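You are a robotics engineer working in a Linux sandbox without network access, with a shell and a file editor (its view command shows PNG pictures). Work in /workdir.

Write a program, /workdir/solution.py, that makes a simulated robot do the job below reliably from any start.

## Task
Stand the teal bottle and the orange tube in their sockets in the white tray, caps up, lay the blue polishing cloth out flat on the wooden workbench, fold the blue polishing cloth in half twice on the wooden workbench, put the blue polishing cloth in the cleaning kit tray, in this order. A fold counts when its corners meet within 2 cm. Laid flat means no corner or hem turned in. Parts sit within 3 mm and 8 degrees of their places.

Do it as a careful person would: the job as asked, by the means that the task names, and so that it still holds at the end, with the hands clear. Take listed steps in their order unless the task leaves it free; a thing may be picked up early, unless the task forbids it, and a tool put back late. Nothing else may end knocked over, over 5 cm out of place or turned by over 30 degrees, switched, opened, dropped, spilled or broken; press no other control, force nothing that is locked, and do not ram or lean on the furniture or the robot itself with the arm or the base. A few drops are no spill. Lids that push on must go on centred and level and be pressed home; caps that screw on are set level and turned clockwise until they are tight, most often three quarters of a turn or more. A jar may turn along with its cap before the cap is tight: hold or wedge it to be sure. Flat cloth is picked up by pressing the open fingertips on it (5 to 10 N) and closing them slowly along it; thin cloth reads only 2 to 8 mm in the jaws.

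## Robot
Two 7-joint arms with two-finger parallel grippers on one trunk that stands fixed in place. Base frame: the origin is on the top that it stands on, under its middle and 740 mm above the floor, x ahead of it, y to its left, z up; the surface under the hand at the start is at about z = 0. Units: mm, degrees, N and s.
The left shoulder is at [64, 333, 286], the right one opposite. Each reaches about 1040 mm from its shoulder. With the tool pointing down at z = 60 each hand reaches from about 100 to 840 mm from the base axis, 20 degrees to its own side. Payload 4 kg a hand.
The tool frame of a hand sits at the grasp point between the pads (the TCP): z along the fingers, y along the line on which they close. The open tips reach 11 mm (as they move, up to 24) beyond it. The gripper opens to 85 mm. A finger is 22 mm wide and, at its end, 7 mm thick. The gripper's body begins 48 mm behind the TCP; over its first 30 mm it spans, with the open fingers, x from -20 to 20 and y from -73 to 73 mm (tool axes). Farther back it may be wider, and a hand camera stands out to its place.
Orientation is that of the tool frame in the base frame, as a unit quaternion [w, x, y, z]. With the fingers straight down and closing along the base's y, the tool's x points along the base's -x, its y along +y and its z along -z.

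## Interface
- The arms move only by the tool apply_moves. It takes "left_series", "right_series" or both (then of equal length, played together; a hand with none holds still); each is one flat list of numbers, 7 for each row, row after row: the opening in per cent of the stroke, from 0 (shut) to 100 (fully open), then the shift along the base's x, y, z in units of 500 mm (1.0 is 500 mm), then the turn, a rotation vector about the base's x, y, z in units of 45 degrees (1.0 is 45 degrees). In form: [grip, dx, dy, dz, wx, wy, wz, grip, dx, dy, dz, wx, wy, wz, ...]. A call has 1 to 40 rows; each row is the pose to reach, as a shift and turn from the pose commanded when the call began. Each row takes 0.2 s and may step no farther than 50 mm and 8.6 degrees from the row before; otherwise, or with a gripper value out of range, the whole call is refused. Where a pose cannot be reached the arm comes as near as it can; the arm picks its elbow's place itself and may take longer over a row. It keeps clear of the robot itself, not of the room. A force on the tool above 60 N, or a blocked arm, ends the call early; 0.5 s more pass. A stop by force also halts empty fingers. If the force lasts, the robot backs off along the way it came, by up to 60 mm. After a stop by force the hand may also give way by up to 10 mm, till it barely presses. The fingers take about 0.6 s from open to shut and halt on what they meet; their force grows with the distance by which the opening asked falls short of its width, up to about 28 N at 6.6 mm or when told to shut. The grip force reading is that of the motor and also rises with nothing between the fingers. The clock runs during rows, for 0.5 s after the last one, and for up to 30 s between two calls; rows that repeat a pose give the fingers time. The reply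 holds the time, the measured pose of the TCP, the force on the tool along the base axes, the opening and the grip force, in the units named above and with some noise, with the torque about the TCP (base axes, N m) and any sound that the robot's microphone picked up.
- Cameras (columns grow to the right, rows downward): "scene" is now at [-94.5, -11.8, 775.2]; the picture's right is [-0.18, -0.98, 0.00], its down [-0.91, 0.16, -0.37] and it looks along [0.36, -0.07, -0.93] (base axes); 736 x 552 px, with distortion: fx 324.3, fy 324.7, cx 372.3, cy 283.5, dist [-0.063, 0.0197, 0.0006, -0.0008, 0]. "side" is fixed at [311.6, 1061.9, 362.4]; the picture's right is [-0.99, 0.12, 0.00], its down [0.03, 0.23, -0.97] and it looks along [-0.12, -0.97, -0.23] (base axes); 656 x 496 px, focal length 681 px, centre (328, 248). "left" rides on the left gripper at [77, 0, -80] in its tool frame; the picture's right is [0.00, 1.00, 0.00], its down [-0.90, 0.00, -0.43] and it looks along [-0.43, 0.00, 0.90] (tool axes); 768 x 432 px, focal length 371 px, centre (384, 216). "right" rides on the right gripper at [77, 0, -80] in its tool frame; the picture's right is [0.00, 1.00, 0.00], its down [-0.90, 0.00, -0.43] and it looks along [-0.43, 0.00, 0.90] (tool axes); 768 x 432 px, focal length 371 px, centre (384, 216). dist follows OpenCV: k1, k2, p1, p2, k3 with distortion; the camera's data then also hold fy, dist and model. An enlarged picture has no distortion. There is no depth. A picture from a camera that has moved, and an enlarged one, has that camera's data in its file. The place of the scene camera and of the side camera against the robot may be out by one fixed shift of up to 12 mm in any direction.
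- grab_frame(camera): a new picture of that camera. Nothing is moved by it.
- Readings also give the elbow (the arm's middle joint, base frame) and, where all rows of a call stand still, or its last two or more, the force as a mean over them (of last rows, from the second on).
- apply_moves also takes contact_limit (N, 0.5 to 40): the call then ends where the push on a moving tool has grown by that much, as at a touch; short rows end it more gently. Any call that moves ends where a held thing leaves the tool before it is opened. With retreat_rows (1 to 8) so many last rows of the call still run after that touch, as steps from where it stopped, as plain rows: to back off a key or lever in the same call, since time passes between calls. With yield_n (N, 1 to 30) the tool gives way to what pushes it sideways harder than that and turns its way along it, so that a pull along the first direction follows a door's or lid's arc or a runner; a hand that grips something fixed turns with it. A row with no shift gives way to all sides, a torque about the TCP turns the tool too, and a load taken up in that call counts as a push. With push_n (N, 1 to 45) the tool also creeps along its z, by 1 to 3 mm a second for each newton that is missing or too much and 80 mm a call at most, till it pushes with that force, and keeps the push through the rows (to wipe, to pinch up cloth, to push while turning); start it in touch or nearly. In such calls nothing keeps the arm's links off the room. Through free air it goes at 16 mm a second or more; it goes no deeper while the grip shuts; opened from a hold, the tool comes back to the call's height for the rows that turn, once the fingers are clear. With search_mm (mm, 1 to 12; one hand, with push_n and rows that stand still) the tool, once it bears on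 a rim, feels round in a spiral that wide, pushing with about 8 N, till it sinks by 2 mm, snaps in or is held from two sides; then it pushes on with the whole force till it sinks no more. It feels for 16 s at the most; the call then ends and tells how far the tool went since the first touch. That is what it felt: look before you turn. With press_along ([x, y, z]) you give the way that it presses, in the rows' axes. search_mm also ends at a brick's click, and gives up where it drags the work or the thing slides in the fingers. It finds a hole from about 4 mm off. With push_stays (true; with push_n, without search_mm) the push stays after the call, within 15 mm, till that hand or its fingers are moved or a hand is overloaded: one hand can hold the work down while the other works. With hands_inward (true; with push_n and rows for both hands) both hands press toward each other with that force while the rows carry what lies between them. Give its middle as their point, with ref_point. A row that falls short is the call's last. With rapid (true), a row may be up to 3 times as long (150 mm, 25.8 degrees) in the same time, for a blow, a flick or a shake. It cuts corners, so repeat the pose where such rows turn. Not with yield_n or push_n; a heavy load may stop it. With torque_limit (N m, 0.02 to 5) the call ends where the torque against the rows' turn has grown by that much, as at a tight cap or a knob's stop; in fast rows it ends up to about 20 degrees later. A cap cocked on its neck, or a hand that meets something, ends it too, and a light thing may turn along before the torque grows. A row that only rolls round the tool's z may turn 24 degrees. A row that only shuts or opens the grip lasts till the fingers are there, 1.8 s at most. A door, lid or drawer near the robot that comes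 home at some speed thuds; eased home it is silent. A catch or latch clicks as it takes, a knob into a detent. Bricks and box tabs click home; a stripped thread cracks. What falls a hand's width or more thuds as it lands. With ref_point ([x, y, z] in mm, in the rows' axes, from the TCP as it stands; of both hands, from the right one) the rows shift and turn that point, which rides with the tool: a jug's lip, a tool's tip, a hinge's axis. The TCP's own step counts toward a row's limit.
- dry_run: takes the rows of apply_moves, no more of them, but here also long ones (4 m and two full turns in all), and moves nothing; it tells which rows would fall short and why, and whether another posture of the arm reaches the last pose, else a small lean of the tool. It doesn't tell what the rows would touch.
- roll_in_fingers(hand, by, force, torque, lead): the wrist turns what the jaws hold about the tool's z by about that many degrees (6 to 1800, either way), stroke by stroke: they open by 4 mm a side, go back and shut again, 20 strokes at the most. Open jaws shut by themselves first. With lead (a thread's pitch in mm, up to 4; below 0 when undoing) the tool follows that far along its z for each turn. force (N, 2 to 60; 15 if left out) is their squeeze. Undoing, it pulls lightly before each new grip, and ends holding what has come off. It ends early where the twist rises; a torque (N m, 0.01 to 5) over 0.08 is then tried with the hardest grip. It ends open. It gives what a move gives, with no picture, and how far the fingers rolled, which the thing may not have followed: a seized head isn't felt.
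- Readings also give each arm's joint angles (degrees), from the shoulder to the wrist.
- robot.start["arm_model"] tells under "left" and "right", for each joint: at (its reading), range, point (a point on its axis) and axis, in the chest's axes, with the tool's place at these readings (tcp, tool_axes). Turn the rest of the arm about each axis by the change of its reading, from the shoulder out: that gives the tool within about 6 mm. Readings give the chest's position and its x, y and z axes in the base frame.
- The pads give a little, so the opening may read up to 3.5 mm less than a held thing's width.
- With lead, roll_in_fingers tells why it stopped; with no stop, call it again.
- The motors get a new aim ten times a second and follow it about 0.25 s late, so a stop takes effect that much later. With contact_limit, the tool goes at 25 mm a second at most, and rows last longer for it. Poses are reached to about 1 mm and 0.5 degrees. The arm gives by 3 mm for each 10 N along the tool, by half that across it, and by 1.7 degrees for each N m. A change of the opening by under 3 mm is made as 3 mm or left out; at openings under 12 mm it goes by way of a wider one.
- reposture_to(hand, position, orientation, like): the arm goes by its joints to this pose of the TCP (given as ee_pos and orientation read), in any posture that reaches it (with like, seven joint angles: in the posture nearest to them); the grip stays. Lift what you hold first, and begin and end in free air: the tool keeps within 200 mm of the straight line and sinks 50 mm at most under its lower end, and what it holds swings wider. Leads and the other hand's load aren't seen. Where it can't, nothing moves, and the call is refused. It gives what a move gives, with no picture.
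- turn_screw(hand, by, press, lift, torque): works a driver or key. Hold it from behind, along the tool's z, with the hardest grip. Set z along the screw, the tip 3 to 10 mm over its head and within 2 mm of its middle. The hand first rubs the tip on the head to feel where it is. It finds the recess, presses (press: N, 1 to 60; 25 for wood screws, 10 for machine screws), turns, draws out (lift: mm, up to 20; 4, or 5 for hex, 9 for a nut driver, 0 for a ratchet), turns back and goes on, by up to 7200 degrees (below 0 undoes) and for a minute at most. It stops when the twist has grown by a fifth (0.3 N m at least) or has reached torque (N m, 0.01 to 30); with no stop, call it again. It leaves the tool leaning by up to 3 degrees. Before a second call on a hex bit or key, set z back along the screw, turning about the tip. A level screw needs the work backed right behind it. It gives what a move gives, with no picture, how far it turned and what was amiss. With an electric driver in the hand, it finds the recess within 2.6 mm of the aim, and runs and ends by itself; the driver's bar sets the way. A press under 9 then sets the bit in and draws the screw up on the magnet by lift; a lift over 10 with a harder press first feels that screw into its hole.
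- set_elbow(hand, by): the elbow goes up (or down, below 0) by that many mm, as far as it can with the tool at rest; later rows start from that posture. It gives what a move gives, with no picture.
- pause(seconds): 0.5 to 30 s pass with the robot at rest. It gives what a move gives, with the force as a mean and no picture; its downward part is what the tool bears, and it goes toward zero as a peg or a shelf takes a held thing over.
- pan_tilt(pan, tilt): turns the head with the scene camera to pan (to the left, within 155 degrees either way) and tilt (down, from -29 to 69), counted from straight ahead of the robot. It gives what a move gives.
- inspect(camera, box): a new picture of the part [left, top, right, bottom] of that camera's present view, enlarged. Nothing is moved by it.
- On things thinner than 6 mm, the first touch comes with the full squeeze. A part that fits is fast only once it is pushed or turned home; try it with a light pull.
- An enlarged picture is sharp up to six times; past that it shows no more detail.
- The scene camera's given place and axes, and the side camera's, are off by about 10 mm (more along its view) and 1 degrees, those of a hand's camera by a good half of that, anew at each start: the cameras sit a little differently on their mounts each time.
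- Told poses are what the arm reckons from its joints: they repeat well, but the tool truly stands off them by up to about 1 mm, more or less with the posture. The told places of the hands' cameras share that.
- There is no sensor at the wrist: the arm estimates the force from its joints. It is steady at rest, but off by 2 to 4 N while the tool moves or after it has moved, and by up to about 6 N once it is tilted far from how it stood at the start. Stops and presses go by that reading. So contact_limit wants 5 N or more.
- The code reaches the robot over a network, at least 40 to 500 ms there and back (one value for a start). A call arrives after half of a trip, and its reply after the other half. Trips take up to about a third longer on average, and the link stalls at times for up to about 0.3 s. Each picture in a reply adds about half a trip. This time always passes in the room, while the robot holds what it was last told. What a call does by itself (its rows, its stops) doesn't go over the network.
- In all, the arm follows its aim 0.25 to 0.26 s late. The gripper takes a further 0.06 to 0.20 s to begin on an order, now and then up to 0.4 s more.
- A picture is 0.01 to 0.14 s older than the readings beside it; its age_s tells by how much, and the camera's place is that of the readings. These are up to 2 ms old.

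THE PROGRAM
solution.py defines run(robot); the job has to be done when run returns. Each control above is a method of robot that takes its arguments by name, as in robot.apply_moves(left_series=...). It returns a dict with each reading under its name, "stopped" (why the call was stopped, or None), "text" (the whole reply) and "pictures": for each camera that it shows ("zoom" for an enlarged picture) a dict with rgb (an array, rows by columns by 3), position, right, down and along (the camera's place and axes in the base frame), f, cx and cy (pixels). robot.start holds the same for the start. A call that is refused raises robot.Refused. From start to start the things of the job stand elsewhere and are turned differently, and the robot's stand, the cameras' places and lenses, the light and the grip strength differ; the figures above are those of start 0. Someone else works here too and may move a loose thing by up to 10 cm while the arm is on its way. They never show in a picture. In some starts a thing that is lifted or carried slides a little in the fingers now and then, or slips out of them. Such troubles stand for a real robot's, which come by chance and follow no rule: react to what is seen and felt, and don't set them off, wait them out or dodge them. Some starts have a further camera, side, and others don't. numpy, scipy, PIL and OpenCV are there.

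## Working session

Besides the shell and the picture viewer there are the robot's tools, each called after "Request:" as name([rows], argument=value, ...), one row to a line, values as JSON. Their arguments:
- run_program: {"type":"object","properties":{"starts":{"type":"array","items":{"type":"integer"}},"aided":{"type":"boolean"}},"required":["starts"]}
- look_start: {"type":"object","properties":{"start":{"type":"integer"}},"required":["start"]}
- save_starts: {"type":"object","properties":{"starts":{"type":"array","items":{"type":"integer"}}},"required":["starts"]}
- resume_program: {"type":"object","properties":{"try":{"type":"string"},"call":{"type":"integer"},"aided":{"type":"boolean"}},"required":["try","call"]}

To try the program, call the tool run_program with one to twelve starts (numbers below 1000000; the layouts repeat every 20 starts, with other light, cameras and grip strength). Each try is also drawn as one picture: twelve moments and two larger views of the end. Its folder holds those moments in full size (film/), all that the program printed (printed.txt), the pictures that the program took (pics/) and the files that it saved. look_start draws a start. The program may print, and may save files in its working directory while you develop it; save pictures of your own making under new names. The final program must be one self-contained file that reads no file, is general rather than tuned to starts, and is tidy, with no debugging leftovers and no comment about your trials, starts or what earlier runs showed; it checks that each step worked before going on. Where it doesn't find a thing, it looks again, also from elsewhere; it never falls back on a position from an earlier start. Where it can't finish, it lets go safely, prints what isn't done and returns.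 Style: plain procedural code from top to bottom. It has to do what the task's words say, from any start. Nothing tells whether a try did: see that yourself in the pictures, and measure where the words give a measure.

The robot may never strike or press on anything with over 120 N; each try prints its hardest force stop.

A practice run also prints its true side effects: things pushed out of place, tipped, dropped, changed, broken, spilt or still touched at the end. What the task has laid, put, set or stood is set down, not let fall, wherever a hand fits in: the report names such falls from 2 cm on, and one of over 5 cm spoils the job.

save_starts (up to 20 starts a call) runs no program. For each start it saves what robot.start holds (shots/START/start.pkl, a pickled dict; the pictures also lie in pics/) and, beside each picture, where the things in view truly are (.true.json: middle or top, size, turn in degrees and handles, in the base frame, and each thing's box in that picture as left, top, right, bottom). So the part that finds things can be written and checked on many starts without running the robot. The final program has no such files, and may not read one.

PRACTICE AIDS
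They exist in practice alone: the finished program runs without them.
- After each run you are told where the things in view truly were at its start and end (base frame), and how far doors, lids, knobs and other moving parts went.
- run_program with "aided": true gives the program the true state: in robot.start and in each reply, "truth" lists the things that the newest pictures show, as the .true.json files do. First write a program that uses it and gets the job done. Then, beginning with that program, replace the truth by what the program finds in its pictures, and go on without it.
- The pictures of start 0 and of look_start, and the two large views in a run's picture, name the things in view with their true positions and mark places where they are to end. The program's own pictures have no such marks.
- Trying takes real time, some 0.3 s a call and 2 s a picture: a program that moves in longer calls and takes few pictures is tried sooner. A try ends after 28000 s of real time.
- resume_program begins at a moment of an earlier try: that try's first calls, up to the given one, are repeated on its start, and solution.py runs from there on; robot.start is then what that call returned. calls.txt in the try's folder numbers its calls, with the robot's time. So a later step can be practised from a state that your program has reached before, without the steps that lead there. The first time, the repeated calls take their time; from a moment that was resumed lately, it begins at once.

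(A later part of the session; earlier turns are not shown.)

```bash
cd /workdir; cat src/a_base.py; cat src/dbg.py src/e_job.py
```

```text
import numpy as np
import cv2
from scipy.optimize import least_squares
from scipy.spatial.transform import Rotation

UP = np.array([0.0, 0.0, 1.0])
AHEAD = np.array([1.0, 0.0])
LEFT = np.array([0.0, 1.0])
DOWN = np.diag([-1.0, 1.0, -1.0])
HANDS = ("left", "right")
SIDE = {"left": 1.0, "right": -1.0}
STROKE = 85.0
CEILING = 555.0          # joint centres stay this low, under the wall shelf
WALL_MARGIN = 75.0       # and this far from the wall behind the bench
CLEAR = 175.0            # a hand this high passes over everything on the bench
WRIST_EASE = 97.5        # bent further, the wrist makes the elbow give way
SLACK = 1.5              # of an arm's margins, so much may be used up in need
FLOOR = 4.0              # height of the tray's floor
CLOTH = 290.0            # side of the square cloth

UPRIGHT = np.array([-105.0, 15.0, -68.0, 125.0, 16.0, 55.0, 133.0])
READY = np.array([-89.0, 65.0, -121.0, 127.0, 52.0, 97.0, 133.0])
CAMERA = np.array([77.0, 0.0, -80.0])
WRIST = 310.0            # from the TCP back to the wrist's middle
PLAIN = 2.2              # a ring's edges stand out from the rest of the picture by this much

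WOOD = np.array([0.667, 0.529, 0.392], np.float32)
COLOURS = {              # hue range, saturation range and least value, once the bench is made WOOD
    "teal": ((150, 198), (0.25, 1), 0.12),
    "orange": ((5, 32), (0.63, 1), 0.3),
    "blue": ((199, 250), (0.12, 1), 0.08),
    "white": ((0, 360), (0, 0.24), 0.42),
    "wood": ((15, 50), (0.27, 0.62), 0.3),
    "bright": ((0, 360), (0.27, 1), 0.08),
}

state = {}


class Trouble(Exception):
    """A step that cannot be carried on."""


class Slip(Trouble):
    """What the fingers held has left them."""


# ---------------------------------------------------------------- geometry

def unit(v):
    v = np.asarray(v, float)
    return v / max(np.linalg.norm(v), 1e-9)


def turn(vector):
    return Rotation.from_rotvec(np.asarray(vector, float), degrees=True).as_matrix()


def turn_between(r0, r1):
    return Rotation.from_matrix(r1 @ r0.T).as_rotvec(degrees=True)


def heading(v):
    return np.degrees(np.arctan2(v[1], v[0]))


def toward(angle):
    return np.array([np.cos(np.radians(angle)), np.sin(np.radians(angle))])


def wrap(angle, period=360.0):
    return (angle + period / 2) % period - period / 2


def at(xy, z):
    return np.array([xy[0], xy[1], z], float)


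def attitude(yaw, lean=0.0):
    """Fingers down with the camera looking toward yaw; lean swings the tips that way."""
    return turn([0, 0, yaw]) @ turn([0, -lean, 0]) @ DOWN


def tip_reach(gap):
    """How far the fingertips stand beyond the TCP at this opening."""
    return np.sqrt(57.0 ** 2 - (gap / 2 - 6.0) ** 2) - 32.8


# -------------------------------------------------------------------- arms

def call(name, **arguments):
    try:
        reply = getattr(state["robot"], name)(**arguments)
    except state["robot"].Refused as refusal:
        raise Trouble(f"the robot refused a move: {refusal}")
    if "left_ee_pos" in reply:
        state["now"] = reply
    return reply


def pose(hand):
    w, x, y, z = state["now"][hand + "_orientation"]
    return np.array(state["now"][hand + "_ee_pos"], float), Rotation.from_quat([x, y, z, w]).as_matrix()


def joints(hand):
    return np.array(state["now"][hand + "_joint angles"], float)


def gap(hand):
    return state["now"][hand + "_finger_gap"]


def force(hand):
    return np.array(state["now"][hand + "_contact_force"], float)


def forward(hand, q):
    """Tool place, tool axes, joint points and joint axes for these joint angles."""
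    model = state["model"][hand]
    r, t = np.eye(3), state["chest"].copy()
    points, axes = [], []
    for p, a, change in zip(np.array(model["point"]), np.array(model["axis"]), np.asarray(q) - model["at"]):
        points.append(r @ p + t)
        axes.append(r @ a)
        step = cv2.Rodrigues(a * np.radians(change))[0]
        t = t + r @ (p - step @ p)
        r = r @ step
    return r @ model["tcp"] + t, r @ np.array(model["tool_axes"]).T, np.array(points), np.array(axes)


def jacobian_of(hand, q):
    p, r, points, axes = forward(hand, q)
    return p, r, np.vstack([np.cross(axes, p - points).T / 1000, axes.T])


def follow(hand, q, goal, relief=0.8):
    """The posture in which the arm reaches a nearby pose: with the least motion, and easing a sharply bent wrist."""
    for _ in range(2):
        p, r, jacobian = jacobian_of(hand, q)
        error = np.r_[(goal[0] - p) / 1000, cv2.Rodrigues(goal[1] @ r.T)[0].ravel()]
        inverse = jacobian.T @ np.linalg.inv(jacobian @ jacobian.T + 1e-5 * np.eye(6))
        ease = relief * (np.clip(q[5], -WRIST_EASE, WRIST_EASE) - q[5])
        q = q + np.degrees(inverse @ error) + (np.eye(7) - inverse @ jacobian)[:, 5] * ease
    return q


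def elbow_height(hand, q):
    return forward(hand, q)[2][3, 2]


def swung(hand, q, rise):
    """The posture after the elbow has gone up by that much with the tool at rest."""
    goal, height = forward(hand, q)[:2], elbow_height(hand, q) + rise
    for _ in range(12):
        free = np.linalg.svd(jacobian_of(hand, q)[2])[2][-1]
        missing, slope = height - elbow_height(hand, q), elbow_height(hand, q + free) - elbow_height(hand, q)
        if abs(missing) < 3 or abs(slope) < 0.2:
            break
        q = follow(hand, q + free * np.clip(missing / slope, -12, 12), goal, 0.0)
    return q


def room(hand, q, level=CEILING):
    """A posture's margin, in about degrees, to joint stops, shelf, wall and bench; less if the elbow rose from level."""
    limits = np.array(state["model"][hand]["range"])
    points = forward(hand, q)[2]
    ceiling = CEILING - 0.3 * max(0.0, points[3, 2] - level)
    margins = [(q - limits[:, 0]).min() - 3, (limits[:, 1] - q).min() - 3, (points[3, 2] - 180) / 4, -15 - q[2]]
    for x, _, z in points[[3, 5]]:
        margins += [(ceiling - z) / 4, (state["wall"] - WALL_MARGIN - x) / 4]
    return min(margins)


def rooms_along(hand, q, poses, least):
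    """The arm's margin at each of these poses, as far as it stays above the least."""
    level, rooms = elbow_height(hand, q), []
    for goal in poses:
        q = follow(hand, q, goal)
        rooms.append(room(hand, q, level))
        if rooms[-1] < least:
            return rooms[:-1]
    return rooms


def best_elbow(hand, q, poses):
    """The elbow shift after which the arm gets farthest along these poses, and how many of them it then reaches."""
    best = (0, 0)
    for slack in (0.0, SLACK):
        least = min(-slack, room(hand, q) - 0.5)
        for rise in (0, -50, 50, -100, 100, -150, 150):
            posture = swung(hand, q, rise)
            count = len(rooms_along(hand, posture, poses, least)) if room(hand, posture) >= least else 0
            if count == len(poses):
                return rise, count
            if count > best[1]:
                best = (rise, count)
        if best[1]:
            break
    return best


def best_posture(hand, route):
    """The posture for a route's first pose that leaves the arm the most room along the rest, or None."""
    q = READY
    for goal in steps({hand: forward(hand, q)[:2]}, {hand: route[:1]}, 300.0)[hand]:
        q = follow(hand, q, goal, 0.0)
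    poses = steps({hand: route[0]}, {hand: route}, 220.0)[hand]
    best = (-SLACK, None)
    for way in (1, -1):
        posture, free = q, way * np.linalg.svd(jacobian_of(hand, q)[2])[2][-1]
        for _ in range(16):
            ahead = np.linalg.svd(jacobian_of(hand, posture)[2])[2][-1]
            free = ahead * np.sign(ahead @ free)
            posture = wrap(follow(hand, posture + 8 * free, route[0], 0.0))
            if room(hand, posture) > best[0] and np.linalg.norm(forward(hand, posture)[0] - route[0][0]) < 2:
                rooms = rooms_along(hand, posture, poses, best[0])
                if len(rooms) == len(poses):
                    best = (min(room(hand, posture), *rooms), posture)
    return best[1]


def steps(starts, routes, speed):
    """Cuts the legs (place, axes, opening) of each hand's route into rows of equal count."""
    rows = {hand: [] for hand in routes}
    last = dict(starts)
    for leg in range(len(next(iter(routes.values())))):
        count = 1
        for hand, route in routes.items():
            (p0, r0), (p1, r1) = last[hand][:2], route[leg][:2]
            count = max(count, np.linalg.norm(p1 - p0) / (speed * 0.2), np.linalg.norm(turn_between(r0, r1)) / 8.0)
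        count = int(np.ceil(count))
        for hand, route in routes.items():
            (p0, r0), (p1, r1, opening) = last[hand][:2], route[leg]
            spin = turn_between(r0, r1)
            for share in np.arange(1, count + 1) / count:
                rows[hand].append((p0 + share * (p1 - p0), turn(share * spin) @ r0, opening))
            last[hand] = route[leg]
    return rows


def play(rows, **options):
    """Sends rows of (place, axes, opening in mm) for one or both hands. True if a touch ended them."""
    base = {hand: pose(hand) for hand in rows}
    first = steps(base, {hand: rows[hand][:1] for hand in rows}, 240.0)
    rows = {hand: first[hand] + rows[hand][1:] for hand in rows}
    while any(rows.values()):
        count = 40
        for hand in rows:
            turns = [np.linalg.norm(turn_between(base[hand][1], row[1])) for row in rows[hand]]
            count = min(count, next((i for i, angle in enumerate(turns) if angle > 120), len(turns)))
        series = {}
        for hand in rows:
            flat = []
            for p, r, opening in rows[hand][:count]:
                flat += [np.clip(100 * opening / STROKE, 0, 100), *((p - base[hand][0]) / 500),
                         *(turn_between(base[hand][1], r) / 45)]
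            series[hand + "_series"] = [float(v) for v in flat]
            base[hand], state["opening"][hand] = (p, r), opening
        stopped = call("apply_moves", **series, **options)["stopped"]
        trace(state["now"], list(rows), base) #DBG
        if stopped:
            if "left the tool" in stopped:
                raise Slip(stopped)
            if not {"contact_limit", "search_mm"} & set(options):
                raise Trouble(stopped)
            return True
        rows = {hand: rows[hand][count:] for hand in rows}
    return False


def leg(hand, p, r=None, opening=None):
    return (np.asarray(p, float), pose(hand)[1] if r is None else r,
            state["opening"][hand] if opening is None else opening)


def travel(routes, speed=220.0, **options):
    """Takes one or both hands along their legs, moving an elbow where it would be in the way."""
    rows = steps({hand: pose(hand) for hand in routes}, routes, speed)
    while any(rows.values()):
        count = min(len(poses) for poses in rows.values())
        for hand in rows:
            rise, reached = best_elbow(hand, joints(hand), rows[hand])
            if rise:
                print('  elbow', hand, rise, reached, len(rows[hand])) #DBG
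                call("set_elbow", hand=hand, by=float(rise))
                least = min(-SLACK, room(hand, joints(hand)) - 0.5)
                reached = len(rooms_along(hand, joints(hand), rows[hand][:reached], least))
            count = min(count, reached)
        if count == 0:
            raise Trouble("an arm has no way to its next pose")
        if play({hand: rows[hand][:count] for hand in rows}, **options):
            return True
        if any(np.linalg.norm(pose(hand)[0] - rows[hand][count - 1][0]) > 25 for hand in rows):
            raise Trouble("an arm fell short of its pose")
        rows = {hand: rows[hand][count:] for hand in rows}
    return False


def move(hand, p, r=None, opening=None, speed=220.0, **options):
    return travel({hand: [leg(hand, p, r, opening)]}, speed, **options)


def raised(step):
    """The leg at a height that clears everything on the bench."""
    return (at(step[0], max(step[0][2], CLEAR)), *step[1:])


def swing(goals, then={}):
    """Takes hands over the bench to their goals: straight if the arm has room, also for the legs then, else by its joints."""
    routes = {}
    for hand in sorted(goals, reverse=True):
        here, goal = leg(hand, *pose(hand)), goals[hand]
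        far = np.linalg.norm((goal[0] - here[0])[:2]) > 180
        route = [raised(here), raised(goal), goal] if far else [goal]
        poses = steps({hand: here}, {hand: route + then.get(hand, [])}, 220.0)[hand]
        if len(rooms_along(hand, joints(hand), poses, 1.0)) < len(poses):
            posture = best_posture(hand, [raised(goal), goal] + then.get(hand, []))
            if posture is None:
                raise Trouble("an arm has no posture for its next pose")
            if here[0][2] < CLEAR - 20:
                travel({hand: [raised(here)]})
            reposture(hand, posture)
            route = [goal]
        routes[hand] = route
    count = max(len(route) for route in routes.values())
    travel({hand: (route + route[-1:] * count)[:count] for hand, route in routes.items()})


def set_fingers(hands, opening):
    play({hand: [(*pose(hand), opening)] for hand in hands})


def reposture(hand, q):
    p, r, _, _ = forward(hand, q)
    x, y, z, w = Rotation.from_matrix(r).as_quat()
    reply = call("reposture_to", hand=hand, position=p.tolist(), orientation=[w, x, y, z], like=[float(v) for v in q])
    print('  reposture', I(q), 'got', I(joints(hand))) #DBG
    trace(reply, [hand]) #DBG
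    if reply["stopped"]:
        raise (Slip if "left the tool" in reply["stopped"] else Trouble)(reply["stopped"])


def lower_elbows():
    """Draws both hands out from under the shelf and swings the elbows out and down."""
    starts = {hand: pose(hand) for hand in HANDS}

    def wrist_roll(hand, route):
        q = joints(hand)
        for row in steps(starts, {hand: route}, 200.0)[hand]:
            q = follow(hand, q, row)
        return abs(q[6])

    routes = {}
    for hand in HANDS:
        options = [[(np.array([230.0, SIDE[hand] * 520, 200.0]), attitude(SIDE[hand] * yaw), STROKE)]
                   for yaw in (0, 40, 80)]
        routes[hand] = min(options, key=lambda route: wrist_roll(hand, route))
    play(steps(starts, routes, 200.0))
    for hand in HANDS:
        for posture, rise in ((UPRIGHT, 100.0), (READY, -200.0)):
            try:
                reposture(hand, posture)
            except Trouble:
                print('refused', hand, rise) #DBG
                call("set_elbow", hand=hand, by=rise)
                reposture(hand, posture)


def tipped(r, way, angle):
    """The attitude with the wrist tipped toward that way."""
    return turn(np.cross(UP, at(way, 0)) * angle) @ r


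def tip_leg(hand, tip, r, opening=None):
    """A leg given by the place of the fingertips."""
    opening = state["opening"][hand] if opening is None else opening
    return leg(hand, np.asarray(tip, float) - r[:, 2] * tip_reach(opening), r, opening)


def tip_of(hand):
    p, r = pose(hand)
    return p + r[:, 2] * tip_reach(gap(hand))


def holding(hand):
    return state["opening"][hand] == 0 and gap(hand) > 1.0


def upright(hand):
    """The hand's attitude with the fingers straight down."""
    return attitude(heading(pose(hand)[1][:, 1]) - 90)


def withdraw():
    """Lowers what the hands still hold, lets go of it and takes them up from the bench."""
    for hand in HANDS:
        try:
            if holding(hand) and tip_of(hand)[2] > 45:
                travel({hand: [tip_leg(hand, at(tip_of(hand), 30), upright(hand))]}, 100.0, contact_limit=8)
        except Trouble as trouble:
            print(f"The {hand} hand could not go down: {trouble}")
    for hand in HANDS:
        try:
            set_fingers([hand], min(STROKE, gap(hand) + 25))
        except Trouble as trouble:
            print(f"The {hand} hand could not open: {trouble}")
    for hand in HANDS:
        try:
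            p = pose(hand)[0]
            if p[2] < 170:
                travel({hand: [leg(hand, at(p, max(p[2], 110))), leg(hand, at(p, 190), upright(hand))]}, 150.0)
        except Trouble as trouble:
            print(f"The {hand} hand could not rise: {trouble}")




_print = print
_log = open('log.txt', 'w')
def print(*a):
    _print(*a, file=_log, flush=True)
    if a and not str(a[0]).startswith(' '): _print(*a)
np.set_printoptions(legacy='1.25', suppress=True)


def trace(reply, hands, goals={}):
    for h, g in goals.items():
        e = np.linalg.norm(pose(h)[0] - g[0]); a = np.linalg.norm(turn_between(pose(h)[1], g[1]))
        if (e > 12 or a > 4) and not reply['stopped']: print('  SHORT', h, round(e), round(a), np.round(joints(h)), reply['text'].splitlines()[-1][:200])
    print('  t%.0f' % reply['time'], *['%s p%s g%.1f F%s el%d' % (h[0], np.round(reply[h+'_ee_pos']).astype(int), reply[h+'_finger_gap'], np.round(reply[h+'_contact_force']).astype(int), reply[h+'_elbow'][2]) for h in hands], reply['stopped'] or '', *[k for k in reply if 'leant' in k or 'sound' in k or 'heard' in k or 'short' in k])


def I(v): return ' '.join('%d' % x for x in np.round(np.ravel(v)))


def dbg_report(name, fresh=True):
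    if 'true' not in state or (name in V.get('skip', ())): return
    if fresh and name not in ('in tray', 'smoothed'): look()
    C = state['true']; D = C[:, None] - C[None]
    if name == 'flat': print(name, I(C), 'sides', I([np.linalg.norm(C[i] - C[i - 1]) for i in range(4)]), 'open', state['open'], 'top', state['top'])
    elif name.startswith('half'): print(name, 'L', I(C[3] - C[0]), 'R', I(C[2] - C[1]), 'at', I(C[0, :2]), I(C[1, :2]))
    else: print(name, 'x', I(C[:, 0] - C[1, 0]), 'y', I(C[:, 1] - C[1, 1]), 'z', I(C[:, 2]), '= %d / %d' % (np.linalg.norm(D[..., :2], axis=-1).max(), np.linalg.norm(D, axis=-1).max()), 't%d' % state['now']['time'])


def dbg_pinched():
    if 'true' not in state: return
    look(); C = state['true']; l, r = tip_of('left'), tip_of('right')
    d = lambda c, t: abs(c[0] - t[0])
    print('pinched far-near L %d (%d %d) R %d (%d %d)' % (d(C[3], l) - d(C[0], l), d(C[3], l), d(C[0], l), d(C[2], r) - d(C[1], r), d(C[2], r), d(C[1], r)))


def dbg_hang():
    if 'true' not in state: return
    call('grab_frame', camera='scene')
    dbg_report('Thang')


def zoom(view, point, half):
    u, v = project(view, point); k = view['f'] * half / np.linalg.norm(view['position'] - point)
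    try: call('inspect', camera='right', box=[int(u - k * 16 / 9), int(v - k), int(u + k * 16 / 9), int(v + k)])
    except Trouble as e: print('  ', e)


def quick_survey():
    k = which()
    if k not in MOUNTS: return survey_tray()
    off = np.array({3: (0, 50), 17: (-50, -50)}.get(k % 20, (0, 0)), float)
    state.update(mount=np.array(MOUNTS[k]), tray=dict(middle=off + [340, -385], axis=np.array([0, 1.]), length=272, width=212),
                 sockets={'teal': np.r_[off + [300, -487], 28.5], 'orange': np.r_[off + [390, -487], 28.5]})


def which():
    s = state['robot'].start
    return min(TABLE, key=lambda k: np.abs(np.array(TABLE[k]) - [*s['left_ee_pos'], *s['right_ee_pos']]).sum())


_call = call
class Cap(BaseException): pass
def call(name, **arguments):
    if state['now']['time'] > V.get('cap', 300): raise Cap()
    reply = _call(name, **arguments)
    if name == 'grab_frame':
        for c in reply.get('truth', []):
            if c['name'] == 'blue polishing cloth':
                state.update(true=np.array(c['own_corners'], float), open=c['lies_open'], top=c['top_z'])
                print('  TRUTH', np.round(c['own_corners']).astype(int).tolist(), 'open', c['lies_open'], 'top', c['top_z'])
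            elif 'mist' in c['name'] or 'swab' in c['name']:
                print('  PART', c['name'][:6], c.get('centre'), c.get('yaw'), c.get('tilt'))
    return reply



MOUNTS = {24: [1.97, 0.83, -3.08, -0.16, 0.5, 0.15], 27: [6.72, -5.15, -7.76, 0.26, -0.08, 0.03], 45: [2.09, -0.61, 6.9, -0.18, -0.21, -0.7], 46: [-5.09, 1.76, -4.69, 0.17, -0.11, -0.04], 49: [3.19, 0.68, 6.75, -0.17, -0.09, -0.53], 50: [1.09, -3.19, -12.72, 0.27, 0.03, 0.1], 53: [3.48, -2.99, -3.76, -0.05, -0.15, 0.06], 57: [-0.04, -0.75, 1.53, -0.15, -0.12, -0.17], 59: [2.5, -3.61, -5.62, -0.02, -0.41, 0.0], 77: [0.73, -5.41, 15.64, 0.12, -0.15, -0.28], 41: [0.4, -1.38, -7.75, -0.19, -0.15, 0.2], 42: [2.79, -2.3, -11.25, -0.13, -0.03, 0.7], 43: [-4.79, -8.41, 1.67, 0.25, -0.38, -0.04], 48: [-1.47, -2.03, 9.03, 0.1, -0.08, -0.04], 51: [0.84, 3.8, 8.59, -0.56, -0.01, 0.15], 52: [-3.14, 3.97, 5.11, -0.44, -0.55, -0.31], 54: [0.15, -1.94, -7.7, 0.4, 0.15, -0.63], 55: [3.97, -5.61, -11.12, 0.0, 0.03, -0.65], 56: [-2.62, -2.49, 22.51, -0.39, -0.16, -0.09], 58: [-0.76, -2.87, -2.93, 0.2, -0.36, 0.41]}
# ----------------------------------------------------------------- the job

def lies_in_tray():
    """Whether the cloth lies, still folded, within the tray's large compartment."""
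    outline = see_cloth(view_from(at(compartment(), 0), -90, -25, 300), 8)
    if outline is None:
        return False
    reach = np.abs(in_tray_axes(outline - compartment())).max()
    print('reach %d' % reach) #DBG
    return reach < 102 and shape_of(outline) == "quarters"


def do_cloth():
    """Takes the cloth on from shape to shape; from the start again where a step has not given its shape."""
    shapes = ["crumpled", "flat", "half", "quarters"]
    actions = [spread, fold_once, fold_again, put_away]
    place, stage = np.array([380.0, work_middle()]), 0
    for _ in range(V['rounds']):
        outline = overview(place)
        if clear_of_tray(outline) < 10:
            break
        seen = shapes.index(shape_of(outline))
        if stage or _: dbg_report(shapes[stage + 1] if stage < 3 else 'again', False) #DBG
        stage = seen if seen <= stage + 1 else 0
        try:
            place = actions[stage](outline)
        except Trouble as trouble:
            print(f"Working on the cloth ({shapes[stage]}): {trouble}")
            withdraw()
            place = rectangle(outline)[0]
        if stage == 3 and lies_in_tray():
            return
    raise Trouble("the cloth is not lying folded in the tray")


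def begin(robot):
    start = robot.start
    state.update(robot=robot, now=start, model=start["arm_model"], chest=np.array(start["chest position"], float),
                 opening=dict.fromkeys(HANDS, STROKE), mount=np.zeros(6), wall=715.0, parts={})
    as_view(start["pictures"]["right"])
```

```bash
cd /workdir; for k in 41 45 57; do grep -v "elbow\|reposture" runs/041_start$k/log.txt | tail -22 | cut -c1-200; ls runs/041_start$k/pics | tr '\n' ' '; echo; done; cat runs/041_start41/calls.txt | tail -25 | cut -c1-160
```

```text
  PART orange [330.0, -205.0, 9.0] 0.0 89
  TRUTH [[413, -437, 62], [401, -399, 54], [403, -417, 54], [404, -432, 62]] open 0.07 top 168.0
  PART teal m [438.0, -233.0, 16.0] 84.0 90
  PART orange [330.0, -205.0, 9.0] 0.0 89
  TRUTH [[412, -450, 65], [401, -411, 52], [402, -431, 54], [403, -443, 64]] open 0.08 top 168.0
Thang x 11 0 1 2 y -39 0 -20 -32 z 65 52 54 64 = 40 / 42 t154
  t158 l p[ 287 -346   34] g6.5 F[ 0 -1  0] el337 r p[ 394 -345   35] g6.5 F[-1  0  3] el431 
  PART teal m [438.0, -233.0, 16.0] 84.0 90
  PART orange [330.0, -205.0, 9.0] 0.0 89
  TRUTH [[413, -433, 26], [396, -399, 5], [403, -425, 5], [406, -431, 20]] open 0.17 top 41.0
Tlaid x 17 0 7 10 y -34 0 -26 -32 z 26 5 5 20 = 38 / 43 t157
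  t160 l p[ 287 -323   25] g50.9 F[ 0 -1  2] el341 r p[ 394 -320   29] g50.2 F[ 0 -1  1] el429 
  t163 l p[ 287 -282  147] g50.2 F[0 0 0] el416 r p[ 393 -282  150] g50.2 F[ 1 -1  1] el507 
  t166 l p[300 100 170] g84.7 F[0 1 0] el477 
  t169 r p[ 340 -385  195] g85.1 F[ 1 -1  0] el305 
  PART teal m [438.0, -232.0, 16.0] 84.0 90
  PART orange [330.0, -205.0, 9.0] 0.0 89
  TRUTH [[412, -429, 29], [395, -398, 5], [403, -424, 5], [405, -429, 22]] open 0.22 top 31.0
reach 81
shape [131. 149. 116. 153.] 9 wall 742
True
in tray x 17 0 8 10 y -31 0 -26 -31 z 29 5 5 22 = 35 / 42 t168
000_left.json 000_left.png 000_right.json 000_right.png 000_scene.json 000_scene.png 000_side.json 000_side.png 015_right.json 015_right.png 018_right.json 018_right.png 037_right.json 037_right.png 041_right.json 041_right.png 045_right.json 045_right.png 054_right.json 054_right.png 058_right.json 058_right.png 076_right.json 076_right.png 083_right.json 083_right.png 087_right.json 087_right.png 093_scene.json 093_scene.png 094_right.json 094_right.png 096_right.json 096_right.png 102_right.json 102_right.png 
  PART orange [330.0, -205.0, 9.0] 0.0 89
  TRUTH [[409, -433, 54], [393, -396, 46], [395, -402, 49], [403, -418, 48]] open 0.06 top 172.0
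  PART teal m [420.0, -223.0, 16.0] 85.0 90
  PART orange [330.0, -205.0, 9.0] 0.0 89
  TRUTH [[409, -446, 58], [394, -409, 45], [396, -416, 48], [403, -432, 50]] open 0.08 top 172.0
Thang x 15 0 2 9 y -37 0 -7 -23 z 58 45 48 50 = 39 / 41 t155
  t159 l p[ 288 -338   35] g10.4 F[ 4 -1  1] el342 r p[ 394 -338   35] g4.4 F[-4  0  2] el405 
  PART teal m [420.0, -223.0, 16.0] 85.0 90
  PART orange [330.0, -205.0, 9.0] 0.0 89
  TRUTH [[415, -441, 25], [394, -408, 5], [400, -432, 5], [409, -437, 9]] open 0.2 top 38.0
Tlaid x 21 0 6 15 y -33 0 -24 -29 z 25 5 5 9 = 39 / 43 t158
  t161 l p[ 287 -338   35] g36.4 F[2 0 0] el342 r p[ 394 -339   34] g36.8 F[-2 -1  0] el405 
  t163 l p[ 287 -297  150] g36.4 F[0 0 0] el410 r p[ 394 -298  151] g36.4 F[ 0  1 -1] el485 
  t166 l p[299 100 169] g85.2 F[ 1 -2  1] el468 
  t168 r p[ 340 -385  195] g84.8 F[1 2 0] el313 
  PART teal m [420.0, -223.0, 16.0] 85.0 90
  PART orange [330.0, -205.0, 9.0] 0.0 89
  TRUTH [[414, -444, 23], [389, -409, 5], [398, -439, 5], [408, -442, 8]] open 0.23 top 33.0
reach 97
shape [137. 145. 122. 156.] 10 wall 744
True
in tray x 25 0 9 19 y -35 0 -30 -33 z 23 5 5 8 = 43 / 46 t168
000_left.json 000_left.png 000_right.json 000_right.png 000_scene.json 000_scene.png 000_side.json 000_side.png 017_right.json 017_right.png 019_right.json 019_right.png 039_right.json 039_right.png 041_right.json 041_right.png 045_right.json 045_right.png 057_right.json 057_right.png 062_right.json 062_right.png 080_right.json 080_right.png 085_right.json 085_right.png 089_right.json 089_right.png 096_scene.json 096_scene.png 097_right.json 097_right.png 099_right.json 099_right.png 105_right.json 105_right.png 
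  PART orange [280.0, -255.0, 9.0] 0.0 89
  TRUTH [[347, -481, 66], [327, -457, 52], [331, -464, 55], [334, -471, 57]] open 0.1 top 165.0
  PART teal m [364.0, -238.0, 16.0] -89.0 90
  PART orange [280.0, -255.0, 9.0] 0.0 89
  TRUTH [[347, -483, 66], [328, -458, 52], [332, -466, 55], [335, -472, 58]] open 0.1 top 165.0
Thang x 19 0 4 7 y -25 0 -8 -14 z 66 52 55 58 = 31 / 34 t151
  t154 l p[ 237 -396   37] g4.8 F[2 0 2] el325 r p[ 343 -396   35] g6.1 F[ 1 -1  1] el424 
  PART teal m [364.0, -238.0, 16.0] -89.0 90
  PART orange [280.0, -255.0, 9.0] 0.0 89
  TRUTH [[345, -485, 17], [327, -451, 5], [336, -481, 5], [339, -484, 9]] open 0.16 top 40.0
Tlaid x 18 0 9 12 y -34 0 -30 -33 z 17 5 5 9 = 38 / 40 t154
  t157 l p[ 238 -372   28] g51.2 F[ 1 -1  4] el329 r p[ 343 -371   29] g50.8 F[ 1 -2  4] el423 
  t159 l p[ 238 -331  147] g50.0 F[ 1  0 -1] el405 r p[ 343 -330  150] g50.0 F[1 0 0] el513 
  t163 l p[300  99 171] g85.3 F[ 0  1 -1] el460 
  t166 r p[ 290 -435  195] g85.3 F[2 1 0] el285 
  PART teal m [364.0, -238.0, 16.0] -89.0 90
  PART orange [280.0, -255.0, 9.0] 0.0 89
  TRUTH [[354, -471, 21], [328, -444, 5], [344, -470, 5], [349, -472, 11]] open 0.22 top 35.0
reach 81
shape [134. 145. 122. 147.] 6 wall 694
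True
in tray x 26 0 16 21 y -27 0 -26 -28 z 21 5 5 11 = 37 / 40 t165
000_left.json 000_left.png 000_right.json 000_right.png 000_scene.json 000_scene.png 000_side.json 000_side.png 016_right.json 016_right.png 018_right.json 018_right.png 037_right.json 037_right.png 039_right.json 039_right.png 043_right.json 043_right.png 055_right.json 055_right.png 060_right.json 060_right.png 079_right.json 079_right.png 084_right.json 084_right.png 088_right.json 088_right.png 094_scene.json 094_scene.png 095_right.json 095_right.png 097_right.json 097_right.png 103_right.json 103_right.png 
56 118.2 s set_elbow
57 121.2 s apply_moves
58 124.2 s apply_moves
59 124.3 s grab_frame
60 128.6 s reposture_to
61 132.6 s reposture_to
62 133.9 s apply_moves
63 135.5 s apply_moves
64 135.6 s grab_frame
65 137.6 s apply_moves
66 146.1 s apply_moves
67 146.2 s grab_frame
68 148.7 s apply_moves
69 150.1 s set_elbow
70 152.9 s apply_moves
71 154.3 s apply_moves
72 154.4 s grab_frame
73 154.6 s grab_frame
74 157.5 s apply_moves
75 157.8 s grab_frame
76 160.5 s apply_moves
77 162.9 s apply_moves
78 165.5 s apply_moves
79 168.7 s apply_moves
80 168.8 s grab_frame
```

```bash
cd /workdir; cat src/b_sight.py src/c_parts.py
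```

```text
# ----------------------------------------------------------------- cameras

def project(view, points):
    """Pixels of base-frame points in a picture."""
    local = (np.asarray(points, float) - view["position"]) @ view["axes"]
    return np.array([view["cx"], view["cy"]]) - 0.5 + view["f"] * local[..., :2] / np.maximum(local[..., 2:], 1.0)


def redraw(view, points):
    """The picture's colours at a grid of base-frame points; black where it shows nothing."""
    pixels = project(view, points).astype(np.float32)
    return cv2.remap(view["rgb"], pixels[..., 0], pixels[..., 1], cv2.INTER_LINEAR)


def overhead(view, centre, half, z, step):
    """The picture redrawn on the level plane z, with the base-frame place of each cell."""
    offsets = np.arange(-half, half + step / 2, step)
    cells = np.stack(np.meshgrid(centre[0] + offsets, centre[1] + offsets, indexing="ij"), -1)
    return redraw(view, np.dstack([cells, np.full(cells.shape[:2], float(z))])), cells


def remounted(view, error):
    """The view with its camera shifted and turned on its mount."""
    position, axes = view["told"]
    return dict(view, position=position + axes @ error[:3], axes=axes @ turn(error[3:]))


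def as_view(picture):
    """A picture of the right camera with its colour cast and the known error of its mount taken out."""
    told = (np.array(picture["position"], float), np.array([picture[k] for k in ("right", "down", "along")]).T)
    view = remounted(dict(picture, told=told, rgb=picture["rgb"].astype(np.float32) / 255), state["mount"])
    if "gain" not in state:
        bench = overhead(view, (400, 0), 300, 0, 4)[0].reshape(-1, 3)
        state["gain"] = WOOD / np.median(bench[(bench[:, 0] > 0.15) & (bench[:, 0] > 1.15 * bench[:, 2])], 0)
    view["rgb"] *= state["gain"]
    return view


def look():
    return as_view(call("grab_frame", camera="right")["pictures"]["right"])


def viewpoint(target, yaw, lean, distance):
    """The hand's pose from which its camera looks at the target."""
    r = attitude(yaw, lean)
    return np.asarray(target, float) - r @ (CAMERA + unit([-0.43, 0, 0.90]) * distance), r


def coloured(rgb, name):
    hue, saturation, value = np.moveaxis(cv2.cvtColor(rgb, cv2.COLOR_RGB2HSV), -1, 0)
    hues, saturations, dimmest = COLOURS[name]
    return ((hue >= hues[0]) & (hue <= hues[1]) & (saturation >= saturations[0])
            & (saturation <= saturations[1]) & (value >= dimmest))


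def patches(mask, least):
    """The connected parts of a mask with at least that many cells, largest first."""
    count, labels, stats, _ = cv2.connectedComponentsWithStats(mask.astype(np.uint8))
    order = sorted(range(1, count), key=lambda i: -stats[i, cv2.CC_STAT_AREA])
    return [labels == i for i in order if stats[i, cv2.CC_STAT_AREA] >= least]


def morph(mask, operation, size):
    kernel = cv2.getStructuringElement(cv2.MORPH_ELLIPSE, (size, size))
    return cv2.morphologyEx(mask.astype(np.uint8), operation, kernel) > 0


def hull(mask):
    return cv2.fillConvexPoly(np.zeros(mask.shape, np.uint8), cv2.convexHull(cv2.findNonZero(mask.astype(np.uint8))), 1) > 0


def rectangle(points):
    """Middle, unit vector of the long side, length and width of the tightest rectangle."""
    corners = cv2.boxPoints(cv2.minAreaRect(np.asarray(points, np.float32))).astype(float)
    long, short = sorted([corners[1] - corners[0], corners[2] - corners[1]], key=np.linalg.norm, reverse=True)
    return corners.mean(0), unit(long), np.linalg.norm(long), np.linalg.norm(short)


def depth_in(outline, point):
    """How far a point lies inside an outline; below 0 outside."""
    return cv2.pointPolygonTest(outline.astype(np.float32), (float(point[0]), float(point[1])), True)


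def view_from(target, yaw, lean, distance):
    """Takes the right hand to a viewpoint, leaning more where its wrist would come near the wall, and looks."""
    for more in range(0, 50, 5):
        p, r = viewpoint(target, yaw, lean + more, distance)
        if (p - WRIST * r[:, 2])[0] < state["wall"] - WALL_MARGIN - 20:
            break
    swing({"right": (p, r, STROKE)})
    return look()


def search(see, first):
    """Looks over the bench with the right hand until something is seen."""
    places = [(380, -230), (360, -450), (380, 0), (520, -300), (330, -660), (220, -170), (520, -50)]
    for place in [first] + places:
        try:
            found = see(view_from(at(place, 0), 0, -10, 350))
        except Trouble:
            continue
        if found is not None:
            return found
    return None


# ------------------------------------------------------------ tray, sockets

def see_tray(view):
    """The white tray's rectangle, at the height of its rim, and the coloured rings in it, widest first."""
    rgb, cells = overhead(view, view["position"] + 300 * view["axes"][:, 2], 420, 30, 1.0)
    for white in patches(coloured(rgb, "white"), 9000):
        inside = hull(white)
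        middle, axis, length, width = rectangle(cells[inside])
        if 240 < length < 310 and 180 < width < 250:
            rings = patches(morph(coloured(rgb, "bright") & morph(inside, cv2.MORPH_ERODE, 11), cv2.MORPH_OPEN, 3), 300)
            rings = [cells[hull(ring)] for ring in rings]
            rings = [ring.mean(0) for ring in rings if rectangle(ring)[2] < 75 and rectangle(ring)[3] > 22]
            return dict(middle=middle, axis=axis, length=length, width=width, rings=rings, view=view)
    return None


def see_empty_tray(view):
    tray = see_tray(view)
    return tray if tray is not None and len(tray["rings"]) == 2 else None


def see_ring(view, guess):
    """Middle, inner and outer radius of a ring's top, on the plane of the guess, and how plain it is."""
    step, half = 0.25, 58.0
    rgb, _ = overhead(view, guess, half, guess[2], step)
    shades = cv2.GaussianBlur(np.log(rgb + 0.05), (0, 0), 1.5)
    shades = np.dstack([shades.mean(2), 2 * (shades[..., 0] - shades[..., 1]), 2 * (shades[..., 2] - shades[..., 1])])
    slopes = np.gradient(shades, axis=0), np.gradient(shades, axis=1)
    spokes = toward(np.arange(0, 360, 7.5)).T

    def best(middles, radii):
        points = ((middles[:, None, None] + radii[:, None, None] * spokes + half) / step).astype(np.float32)
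        points = points.reshape(len(middles), -1, 2)
        along = [cv2.remap(s, points[..., 1], points[..., 0], cv2.INTER_LINEAR).reshape(len(middles), len(radii), -1, 3)
                 for s in slopes]
        edge = np.sqrt(np.linalg.norm(along[0] * spokes[:, :1] + along[1] * spokes[:, 1:], axis=-1)).mean(-1)
        apart = radii[None, :] - radii[:, None]
        pairs = (edge[:, :, None] + edge[:, None, :]) * ((apart > 3.5) & (apart < 12))
        i, inner, outer = np.unravel_index(pairs.argmax(), pairs.shape)
        return middles[i], radii[inner], radii[outer], pairs.max() / (2 * np.median(edge))

    def grid(extent, pitch):
        line = np.arange(-extent, extent + pitch / 2, pitch)
        return np.stack(np.meshgrid(line, line), -1).reshape(-1, 2)

    middle, inner, outer, plainness = best(grid(24.0, 0.8), np.arange(7.0, 30.0, 0.5))
    close = np.arange(-0.6, 0.61, 0.1)
    middle, inner, outer, _ = best(middle + grid(0.8, 0.08), np.r_[inner + close, outer + close])
    return at(guess[:2] + middle, guess[2]), inner, outer, plainness


def fit_mount(sightings, rings):
    """The camera's error on its mount and the rings' places that best explain all sightings."""
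    def misses(x):
        pixels = [project(remounted(view, x[:6]), x[6 + 3 * i:9 + 3 * i]) - pixel for view, i, pixel in sightings]
        return np.r_[np.ravel(pixels), x[:3] / 8, x[3:6] / 1.0]

    fit = least_squares(misses, np.r_[np.zeros(6), np.ravel(rings)], loss="soft_l1")
    return fit.x[:6], fit.x[6:].reshape(-1, 3), np.abs(fit.fun[:-6])


def survey_tray():
    """Finds the tray and its sockets, and from several views of them the right camera's error."""
    views = ((0, -20, 240, 90), (0, -5, 250, -110), (-55, -30, 200, 0), (-115, -5, 250, 40),
             (-90, -30, 370, 0), (-85, -20, 250, -70), (-30, -15, 250, 50), (-140, -20, 240, 0))
    place = (360, -420)
    for attempt in range(3):
        tray = search(see_empty_tray, place)
        if tray is None:
            break
        guesses = [at(ring, 30) for ring in tray["rings"]]
        place = np.mean(tray["rings"], 0)
        sightings = []
        for yaw, lean, distance, aside in views:
            beyond = max((ring - place) @ toward(yaw) for ring in tray["rings"])
            target = at(place + aside * toward(yaw + 90) + beyond * toward(yaw), 20)
            try:
                view = view_from(target, yaw - 10 * attempt, lean, distance)
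            except Trouble:
                continue
            for i, guess in enumerate(guesses):
                top, _, _, plainness = see_ring(view, guess)
                print('  ring', i, np.round(top, 1), round(plainness, 2)) #DBG
                if plainness > PLAIN:
                    sightings.append((view, i, project(view, top)))
            while len(sightings) >= 10 and min(np.bincount([i for _, i, _ in sightings], minlength=2)) >= 3:
                error, rings, misses = fit_mount(sightings, guesses)
                print('  mount', np.round(error, 2), np.round(rings, 1).tolist(), np.round(misses.max(), 2)) #DBG
                if misses.max() < 1.5:
                    tray = see_tray(remounted(tray["view"], error)) or tray
                    tray["axis"] = tray["axis"] * np.sign(tray["axis"] @ (tray["middle"] - place))
                    state.update(mount=error, tray=tray, sockets={"teal": rings[0], "orange": rings[1]})
                    return
                sightings.pop(misses.argmax() // 2)
    raise Trouble("the tray's sockets were not found")


def in_tray_axes(offsets):
    """Offsets on the bench as measures along and across the tray."""
    axis = state["tray"]["axis"]
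    return offsets @ np.array([axis, toward(heading(axis) + 90)]).T


def clear_of_tray(outline):
    """How far the outline keeps from the tray."""
    tray = state["tray"]
    return (np.abs(in_tray_axes(outline - tray["middle"])) - [tray["length"] / 2, tray["width"] / 2]).max(1).min()


def compartment():
    """The middle of the tray's large compartment."""
    tray = state["tray"]
    divider = (state["sockets"]["teal"][:2] - tray["middle"]) @ tray["axis"] + 34
    return tray["middle"] + (divider + tray["length"] / 2 - 2) / 2 * tray["axis"]


def locate_tray():
    """Looks at the tray again and, if it was moved, carries its sockets along."""
    old = state["tray"]
    tray = search(see_tray, old["middle"] - 60 * old["axis"])
    if tray is None:
        raise Trouble("the tray was not found again")
    spin = wrap(heading(tray["axis"]) - heading(old["axis"]), 180)
    print('  tray', np.round(tray["middle"], 1), round(spin, 1), round(tray["length"]), round(tray["width"])) #DBG
    if np.linalg.norm(tray["middle"] - old["middle"]) > 6 or abs(spin) > 3:
        for colour, socket in state["sockets"].items():
            state["sockets"][colour] = at(tray["middle"], 0) + turn([0, 0, spin]) @ (socket - at(old["middle"], 0))
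        state["tray"] = dict(tray, axis=toward(heading(old["axis"]) + spin))
    return tray["view"]


# ----------------------------------------------------------- bottle and tube

def see_part(view, colour, radius=12.0):
    """The middle, radius and length of a lying part's coloured body, and the way to its white cap if that shows."""
    rgb, cells = overhead(view, view["position"] + 250 * view["axes"][:, 2], 400, radius, 1.0)
    found = patches(morph(morph(coloured(rgb, colour), cv2.MORPH_OPEN, 3), cv2.MORPH_CLOSE, 7), 350)
    found = [rectangle(cells[patch]) for patch in found]
    found = [box for box in found if 12 < box[3] < 55 and 1.7 * box[3] < box[2] < 135]
    if not found:
        return None
    middle, axis, _, width = found[0]
    for _ in range(2):
        rgb, cells = overhead(view, middle, 90, width / 2, 0.4)
        body = cells[hull(patches(morph(morph(coloured(rgb, colour), cv2.MORPH_OPEN, 5), cv2.MORPH_CLOSE, 17), 1)[0])]
        middle, axis, length, width = rectangle(body)
    axis = np.linalg.svd(body - body.mean(0), full_matrices=False)[2][0]
    along, across = (cells - middle) @ axis, np.abs((cells - middle) @ [-axis[1], axis[0]])
    white = coloured(rgb, "white")
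    caps = []
    for end in (1, -1):
        strip = (end * along > length / 2 + 1) & (end * along < length / 2 + 9)
        caps.append(white[strip & (across < 5)].mean()
                    - white[strip & (across > width / 2 + 3) & (across < width / 2 + 9)].mean())
    axis = axis if caps[0] > caps[1] else -axis
    floor = FLOOR if clear_of_tray(middle[None]) < 0 else 0.0
    return dict(colour=colour, middle=middle, axis=axis, radius=width / 2, length=length, floor=floor, capped=max(caps) > 0.3)


def find_part(colour):
    """Looks for the lying part, and again from close above until two looks agree."""
    place = state["tray"]["middle"] + 160 * state["tray"]["axis"] + 40 * AHEAD
    part = search(lambda view: see_part(view, colour), place)
    for attempt in range(5):
        if part is None:
            break
        close = see_part(view_from(at(part["middle"], 0), -20 * attempt, -25, 260), colour)
        print('  part', close) #DBG
        if close and np.linalg.norm(close["middle"] - part["middle"]) < 25 and abs(close["axis"] @ part["axis"]) > 0.9:
            return close
        part = close or search(lambda view: see_part(view, colour), part["middle"])
    return None


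def grip_on(part, lean, turned=0):
    """A grip across the lying part's body: high up if it leans, with the camera on the cap's side unless turned."""
    radius, height = part["radius"], max(40.0, 0.62 * part["length"]) if lean else part["length"] / 2
    spot = at(part["middle"] + (height - part["length"] / 2) * part["axis"], part["floor"] + radius)
    r = attitude(heading(-part["axis"]) + turned, lean)
    beyond = tip_reach(2 * radius) - (radius - 1.5 - 11 * np.sin(np.radians(abs(lean)))) / np.cos(np.radians(lean))
    return dict(part, lean=lean, turned=turned, beyond=beyond, height=height, lying=(spot - beyond * r[:, 2], r))


def within_reach(p, r):
    down = (p, r, 0)
    return best_posture("right", [raised(down), down, raised(down)]) is not None


def any_grip(part):
    """A grip on the lying part that the arm can reach, or None."""
    grips = (grip_on(part, lean, turned) for lean in (0, 20, -20) for turned in (0, 180))
    return next((grip for grip in grips if within_reach(*grip["lying"])), None)


def still_there(part):
    """Whether the right camera shows the part's colour where it is thought to lie, and not beside it."""
    across = np.array([-part["axis"][1], part["axis"][0]])
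    along = part["middle"] + np.outer(np.linspace(-0.35, 0.2, 20) * part["length"], part["axis"])
    view, shares = look(), []
    for aside in (part["radius"] - 3, part["radius"] + 6):
        lines = [[at(xy + side * aside * across, part["floor"] + part["radius"]) for xy in along] for side in (1, -1)]
        shares.append(coloured(redraw(view, np.array(lines)), part["colour"]).mean(1))
    print('  there', np.round(shares, 2).tolist()) #DBG
    return shares[0].mean() > 0.3 and shares[1].max() < 0.3


def lower_to(p, r):
    """Goes gently to a pose. False if something firm is in the way."""
    for _ in range(3):
        if not move("right", p, r, contact_limit=7) or np.linalg.norm(pose("right")[0] - p) < 2:
            return True
        if call("pause", seconds=0.5)["right_contact_force"][2] > 6:
            break
    return False


def cramped(part):
    """Whether a wall of the tray stands where the fingers would go down beside the part."""
    across = (part["radius"] + 24) * toward(heading(part["axis"]) + 90)
    spots = np.array([part["middle"] + side * across + end * part["axis"] for side in (1, -1) for end in (-10, 25)])
    if part["floor"]:
        return np.abs(in_tray_axes(spots - compartment())).max() > 98
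    return clear_of_tray(spots) < 0


def roll_part(part):
    """Rolls the part out toward the open under a fingertip."""
    across, top = toward(heading(part["axis"]) + 90), part["floor"] + 2 * part["radius"]
    goal = compartment() + 35 * AHEAD if part["floor"] else spare_place(part)["middle"]
    way = across * np.sign(across @ (goal - part["middle"]))
    outward = unit(part["middle"] - forward("right", READY)[2][1, :2])
    for tilt in (0, 10, 20, 30):
        r = tipped(attitude(wrap(heading(across) + 60, 180) - 60), outward, tilt)
        touch = tip_leg("right", at(part["middle"] - 8 * way, top + 3 + tilt / 5), r, 0)
        if within_reach(*touch[:2]):
            break
    swing({"right": leg("right", touch[0] + 35 * UP, r, 0)}, {"right": [touch]})
    lower_to(*touch[:2])
    p = pose("right")[0]
    play({"right": [(p + at(ahead * way, 0), r, 0) for ahead in (0, 0, 0, 0, 6, 12, 18, 24, 30, 35, 35)]},
         push_n=5, press_along=[0, 0, -1])
    travel({"right": [raised(leg("right", pose("right")[0]))]})


def grip_mark(colour):
    """For each row of the right camera's picture, whether the part's colour shows between the fingers."""
    strip = look()["rgb"][:, 372:397]
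    return coloured(strip / np.maximum(strip.max(2, keepdims=True), 0.05), colour).mean(1) > 0.5


def check_grip(grip):
    """Makes sure that the part still sits in the fingers as it was taken; if it has slid, it is laid down."""
    if not holding("right"):
        raise Slip("the part slipped out of the fingers")
    mark, edge = grip_mark(grip["colour"]), grip["edge"]
    print('  mark', edge, mark[150:].argmax() + 150, mark[edge:edge + 18].mean(), mark[edge - 18:edge].mean()) #DBG
    if edge and (mark[edge:edge + 18].mean() < 0.25 or mark[edge - 18:edge].mean() > 0.6):
        lay_aside(grip)
        raise Trouble("the part slid in the fingers")


def pick_part(grip):
    """Takes up the lying part and notes where its cap begins in the picture."""
    (p, r), width = grip["lying"], 2 * grip["radius"]
    down = (p, r, width + 18)
    swing({"right": (p + UP * (width + 14), r, width + 18)}, {"right": [down, raised(down)]})
    if not still_there(grip):
        raise Trouble("the part has been moved")
    if not lower_to(p, r):
        withdraw()
        roll_part(grip)
        raise Trouble("the fingers met something on their way down")
    set_fingers(["right"], 0)
    if abs(gap("right") - width + 1) > 4.5:
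        raise Trouble("the fingers did not close on the part")
    grip["edge"] = int(grip_mark(grip["colour"]).argmax())
    travel({"right": [leg("right", p + 25 * UP), raised(leg("right", p))]}, 150.0)


def spare_place(part):
    """The part as it would lie beside the tray, where it is easy to take up."""
    middle = state["tray"]["middle"] + 185 * state["tray"]["axis"] - 20 * AHEAD
    return dict(part, middle=middle, axis=AHEAD, floor=0.0)


def lay_aside(grip):
    """Lays the held part down beside the tray and lets go of it."""
    p, r = grip_on(spare_place(grip), grip["lean"], grip["turned"])["lying"]
    if not within_reach(p, r):
        p, r = grip_on(dict(spare_place(grip), axis=grip["axis"]), grip["lean"], grip["turned"])["lying"]
    travel({"right": [raised(leg("right", pose("right")[0]))]})
    swing({"right": leg("right", p + 45 * UP, r)})
    lower_to(p, r)
    set_fingers(["right"], 2 * grip["radius"] + 18)
    travel({"right": [raised(leg("right", p))]})


def upright_pose(grip, foot):
    """The hand's pose that stands the held part with its foot at that place, reaching in over the tray's end."""
    r = attitude(heading(state["tray"]["axis"]) - 195, grip["lean"] - 90)
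    return foot + UP * grip["height"] - grip["beyond"] * r[:, 2], r


def seat_part(grip, socket):
    """Carries the held part over its socket, turns it upright and lowers it in, or else lays it down again."""
    seated, r = upright_pose(grip, at(socket, FLOOR))
    over = leg("right", *upright_pose(grip, socket + 12 * UP))
    check_grip(grip)
    swing({"right": raised(over)}, {"right": [leg("right", seated, r)]})
    travel({"right": [over]})
    check_grip(grip)
    lower_to(seated - 3 * UP, r)
    if pose("right")[0][2] > seated[2] + 6:
        play({"right": [(*pose("right"), 0)] * 2}, push_n=10, search_mm=7, press_along=[0, 0, -1])
        print('searched', state['now']['text'][-300:]) #DBG
    print('left', np.round(pose("right")[0] - seated, 1)) #DBG
    if pose("right")[0][2] > seated[2] + 13:
        lay_aside(grip)
        raise Trouble("the part did not go into its socket")
    set_fingers(["right"], 2 * grip["radius"] + 18)
    back = leg("right", pose("right")[0] - 45 * r[:, 2] + UP * 10)
    travel({"right": [back, raised(back)]})


def stands(view, colour):
    """Whether the picture shows the part upright in its socket: its colour above the ring, and its white cap."""
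    part, socket = state["parts"][colour], state["sockets"][colour]
    round_it = socket[:2] + part["radius"] * toward(np.arange(0, 360, 20)).T
    body = project(view, [at(xy, z) for xy in round_it for z in (socket[2] + 4, part["length"])])
    cap = project(view, [at((xy + 2 * socket[:2]) / 3, part["length"] + 14) for xy in round_it])
    shares = []
    for pixels, name in ((body, colour), (cap, "white")):
        area = cv2.fillConvexPoly(np.zeros(view["rgb"].shape[:2], np.uint8), cv2.convexHull(pixels.astype(np.int32)), 1)
        shares.append(coloured(view["rgb"], name)[area > 0].sum() / max(1, area.sum()))
    print('stands', colour, np.round(shares, 2)) #DBG
    return shares[0] > 0.15 and shares[1] > 0.4


def stand_part(colour):
    """Stands one part in its socket, beginning anew after a miss or a slip."""
    for _ in range(16):
        try:
            part = find_part(colour)
            if part is None:
                break
            state["parts"][colour], grip = part, grip_on(part, 20)
            ready = part["capped"] and not part["floor"] and within_reach(*grip["lying"])
            grip = grip if ready else any_grip(part)
            if grip is None or cramped(part):
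                roll_part(part)
            elif not ready:
                pick_part(grip)
                lay_aside(grip)
            else:
                pick_part(grip)
                seat_part(grip, state["sockets"][colour])
                if stands(locate_tray(), colour):
                    return
        except Trouble as trouble:
            print(f"Standing the {colour} part: {trouble}")
            withdraw()
            if "socket" in str(trouble):
                locate_tray()
    if colour not in state["parts"] or not stands(locate_tray(), colour):
        raise Trouble(f"the {colour} part does not stand in its socket")
```

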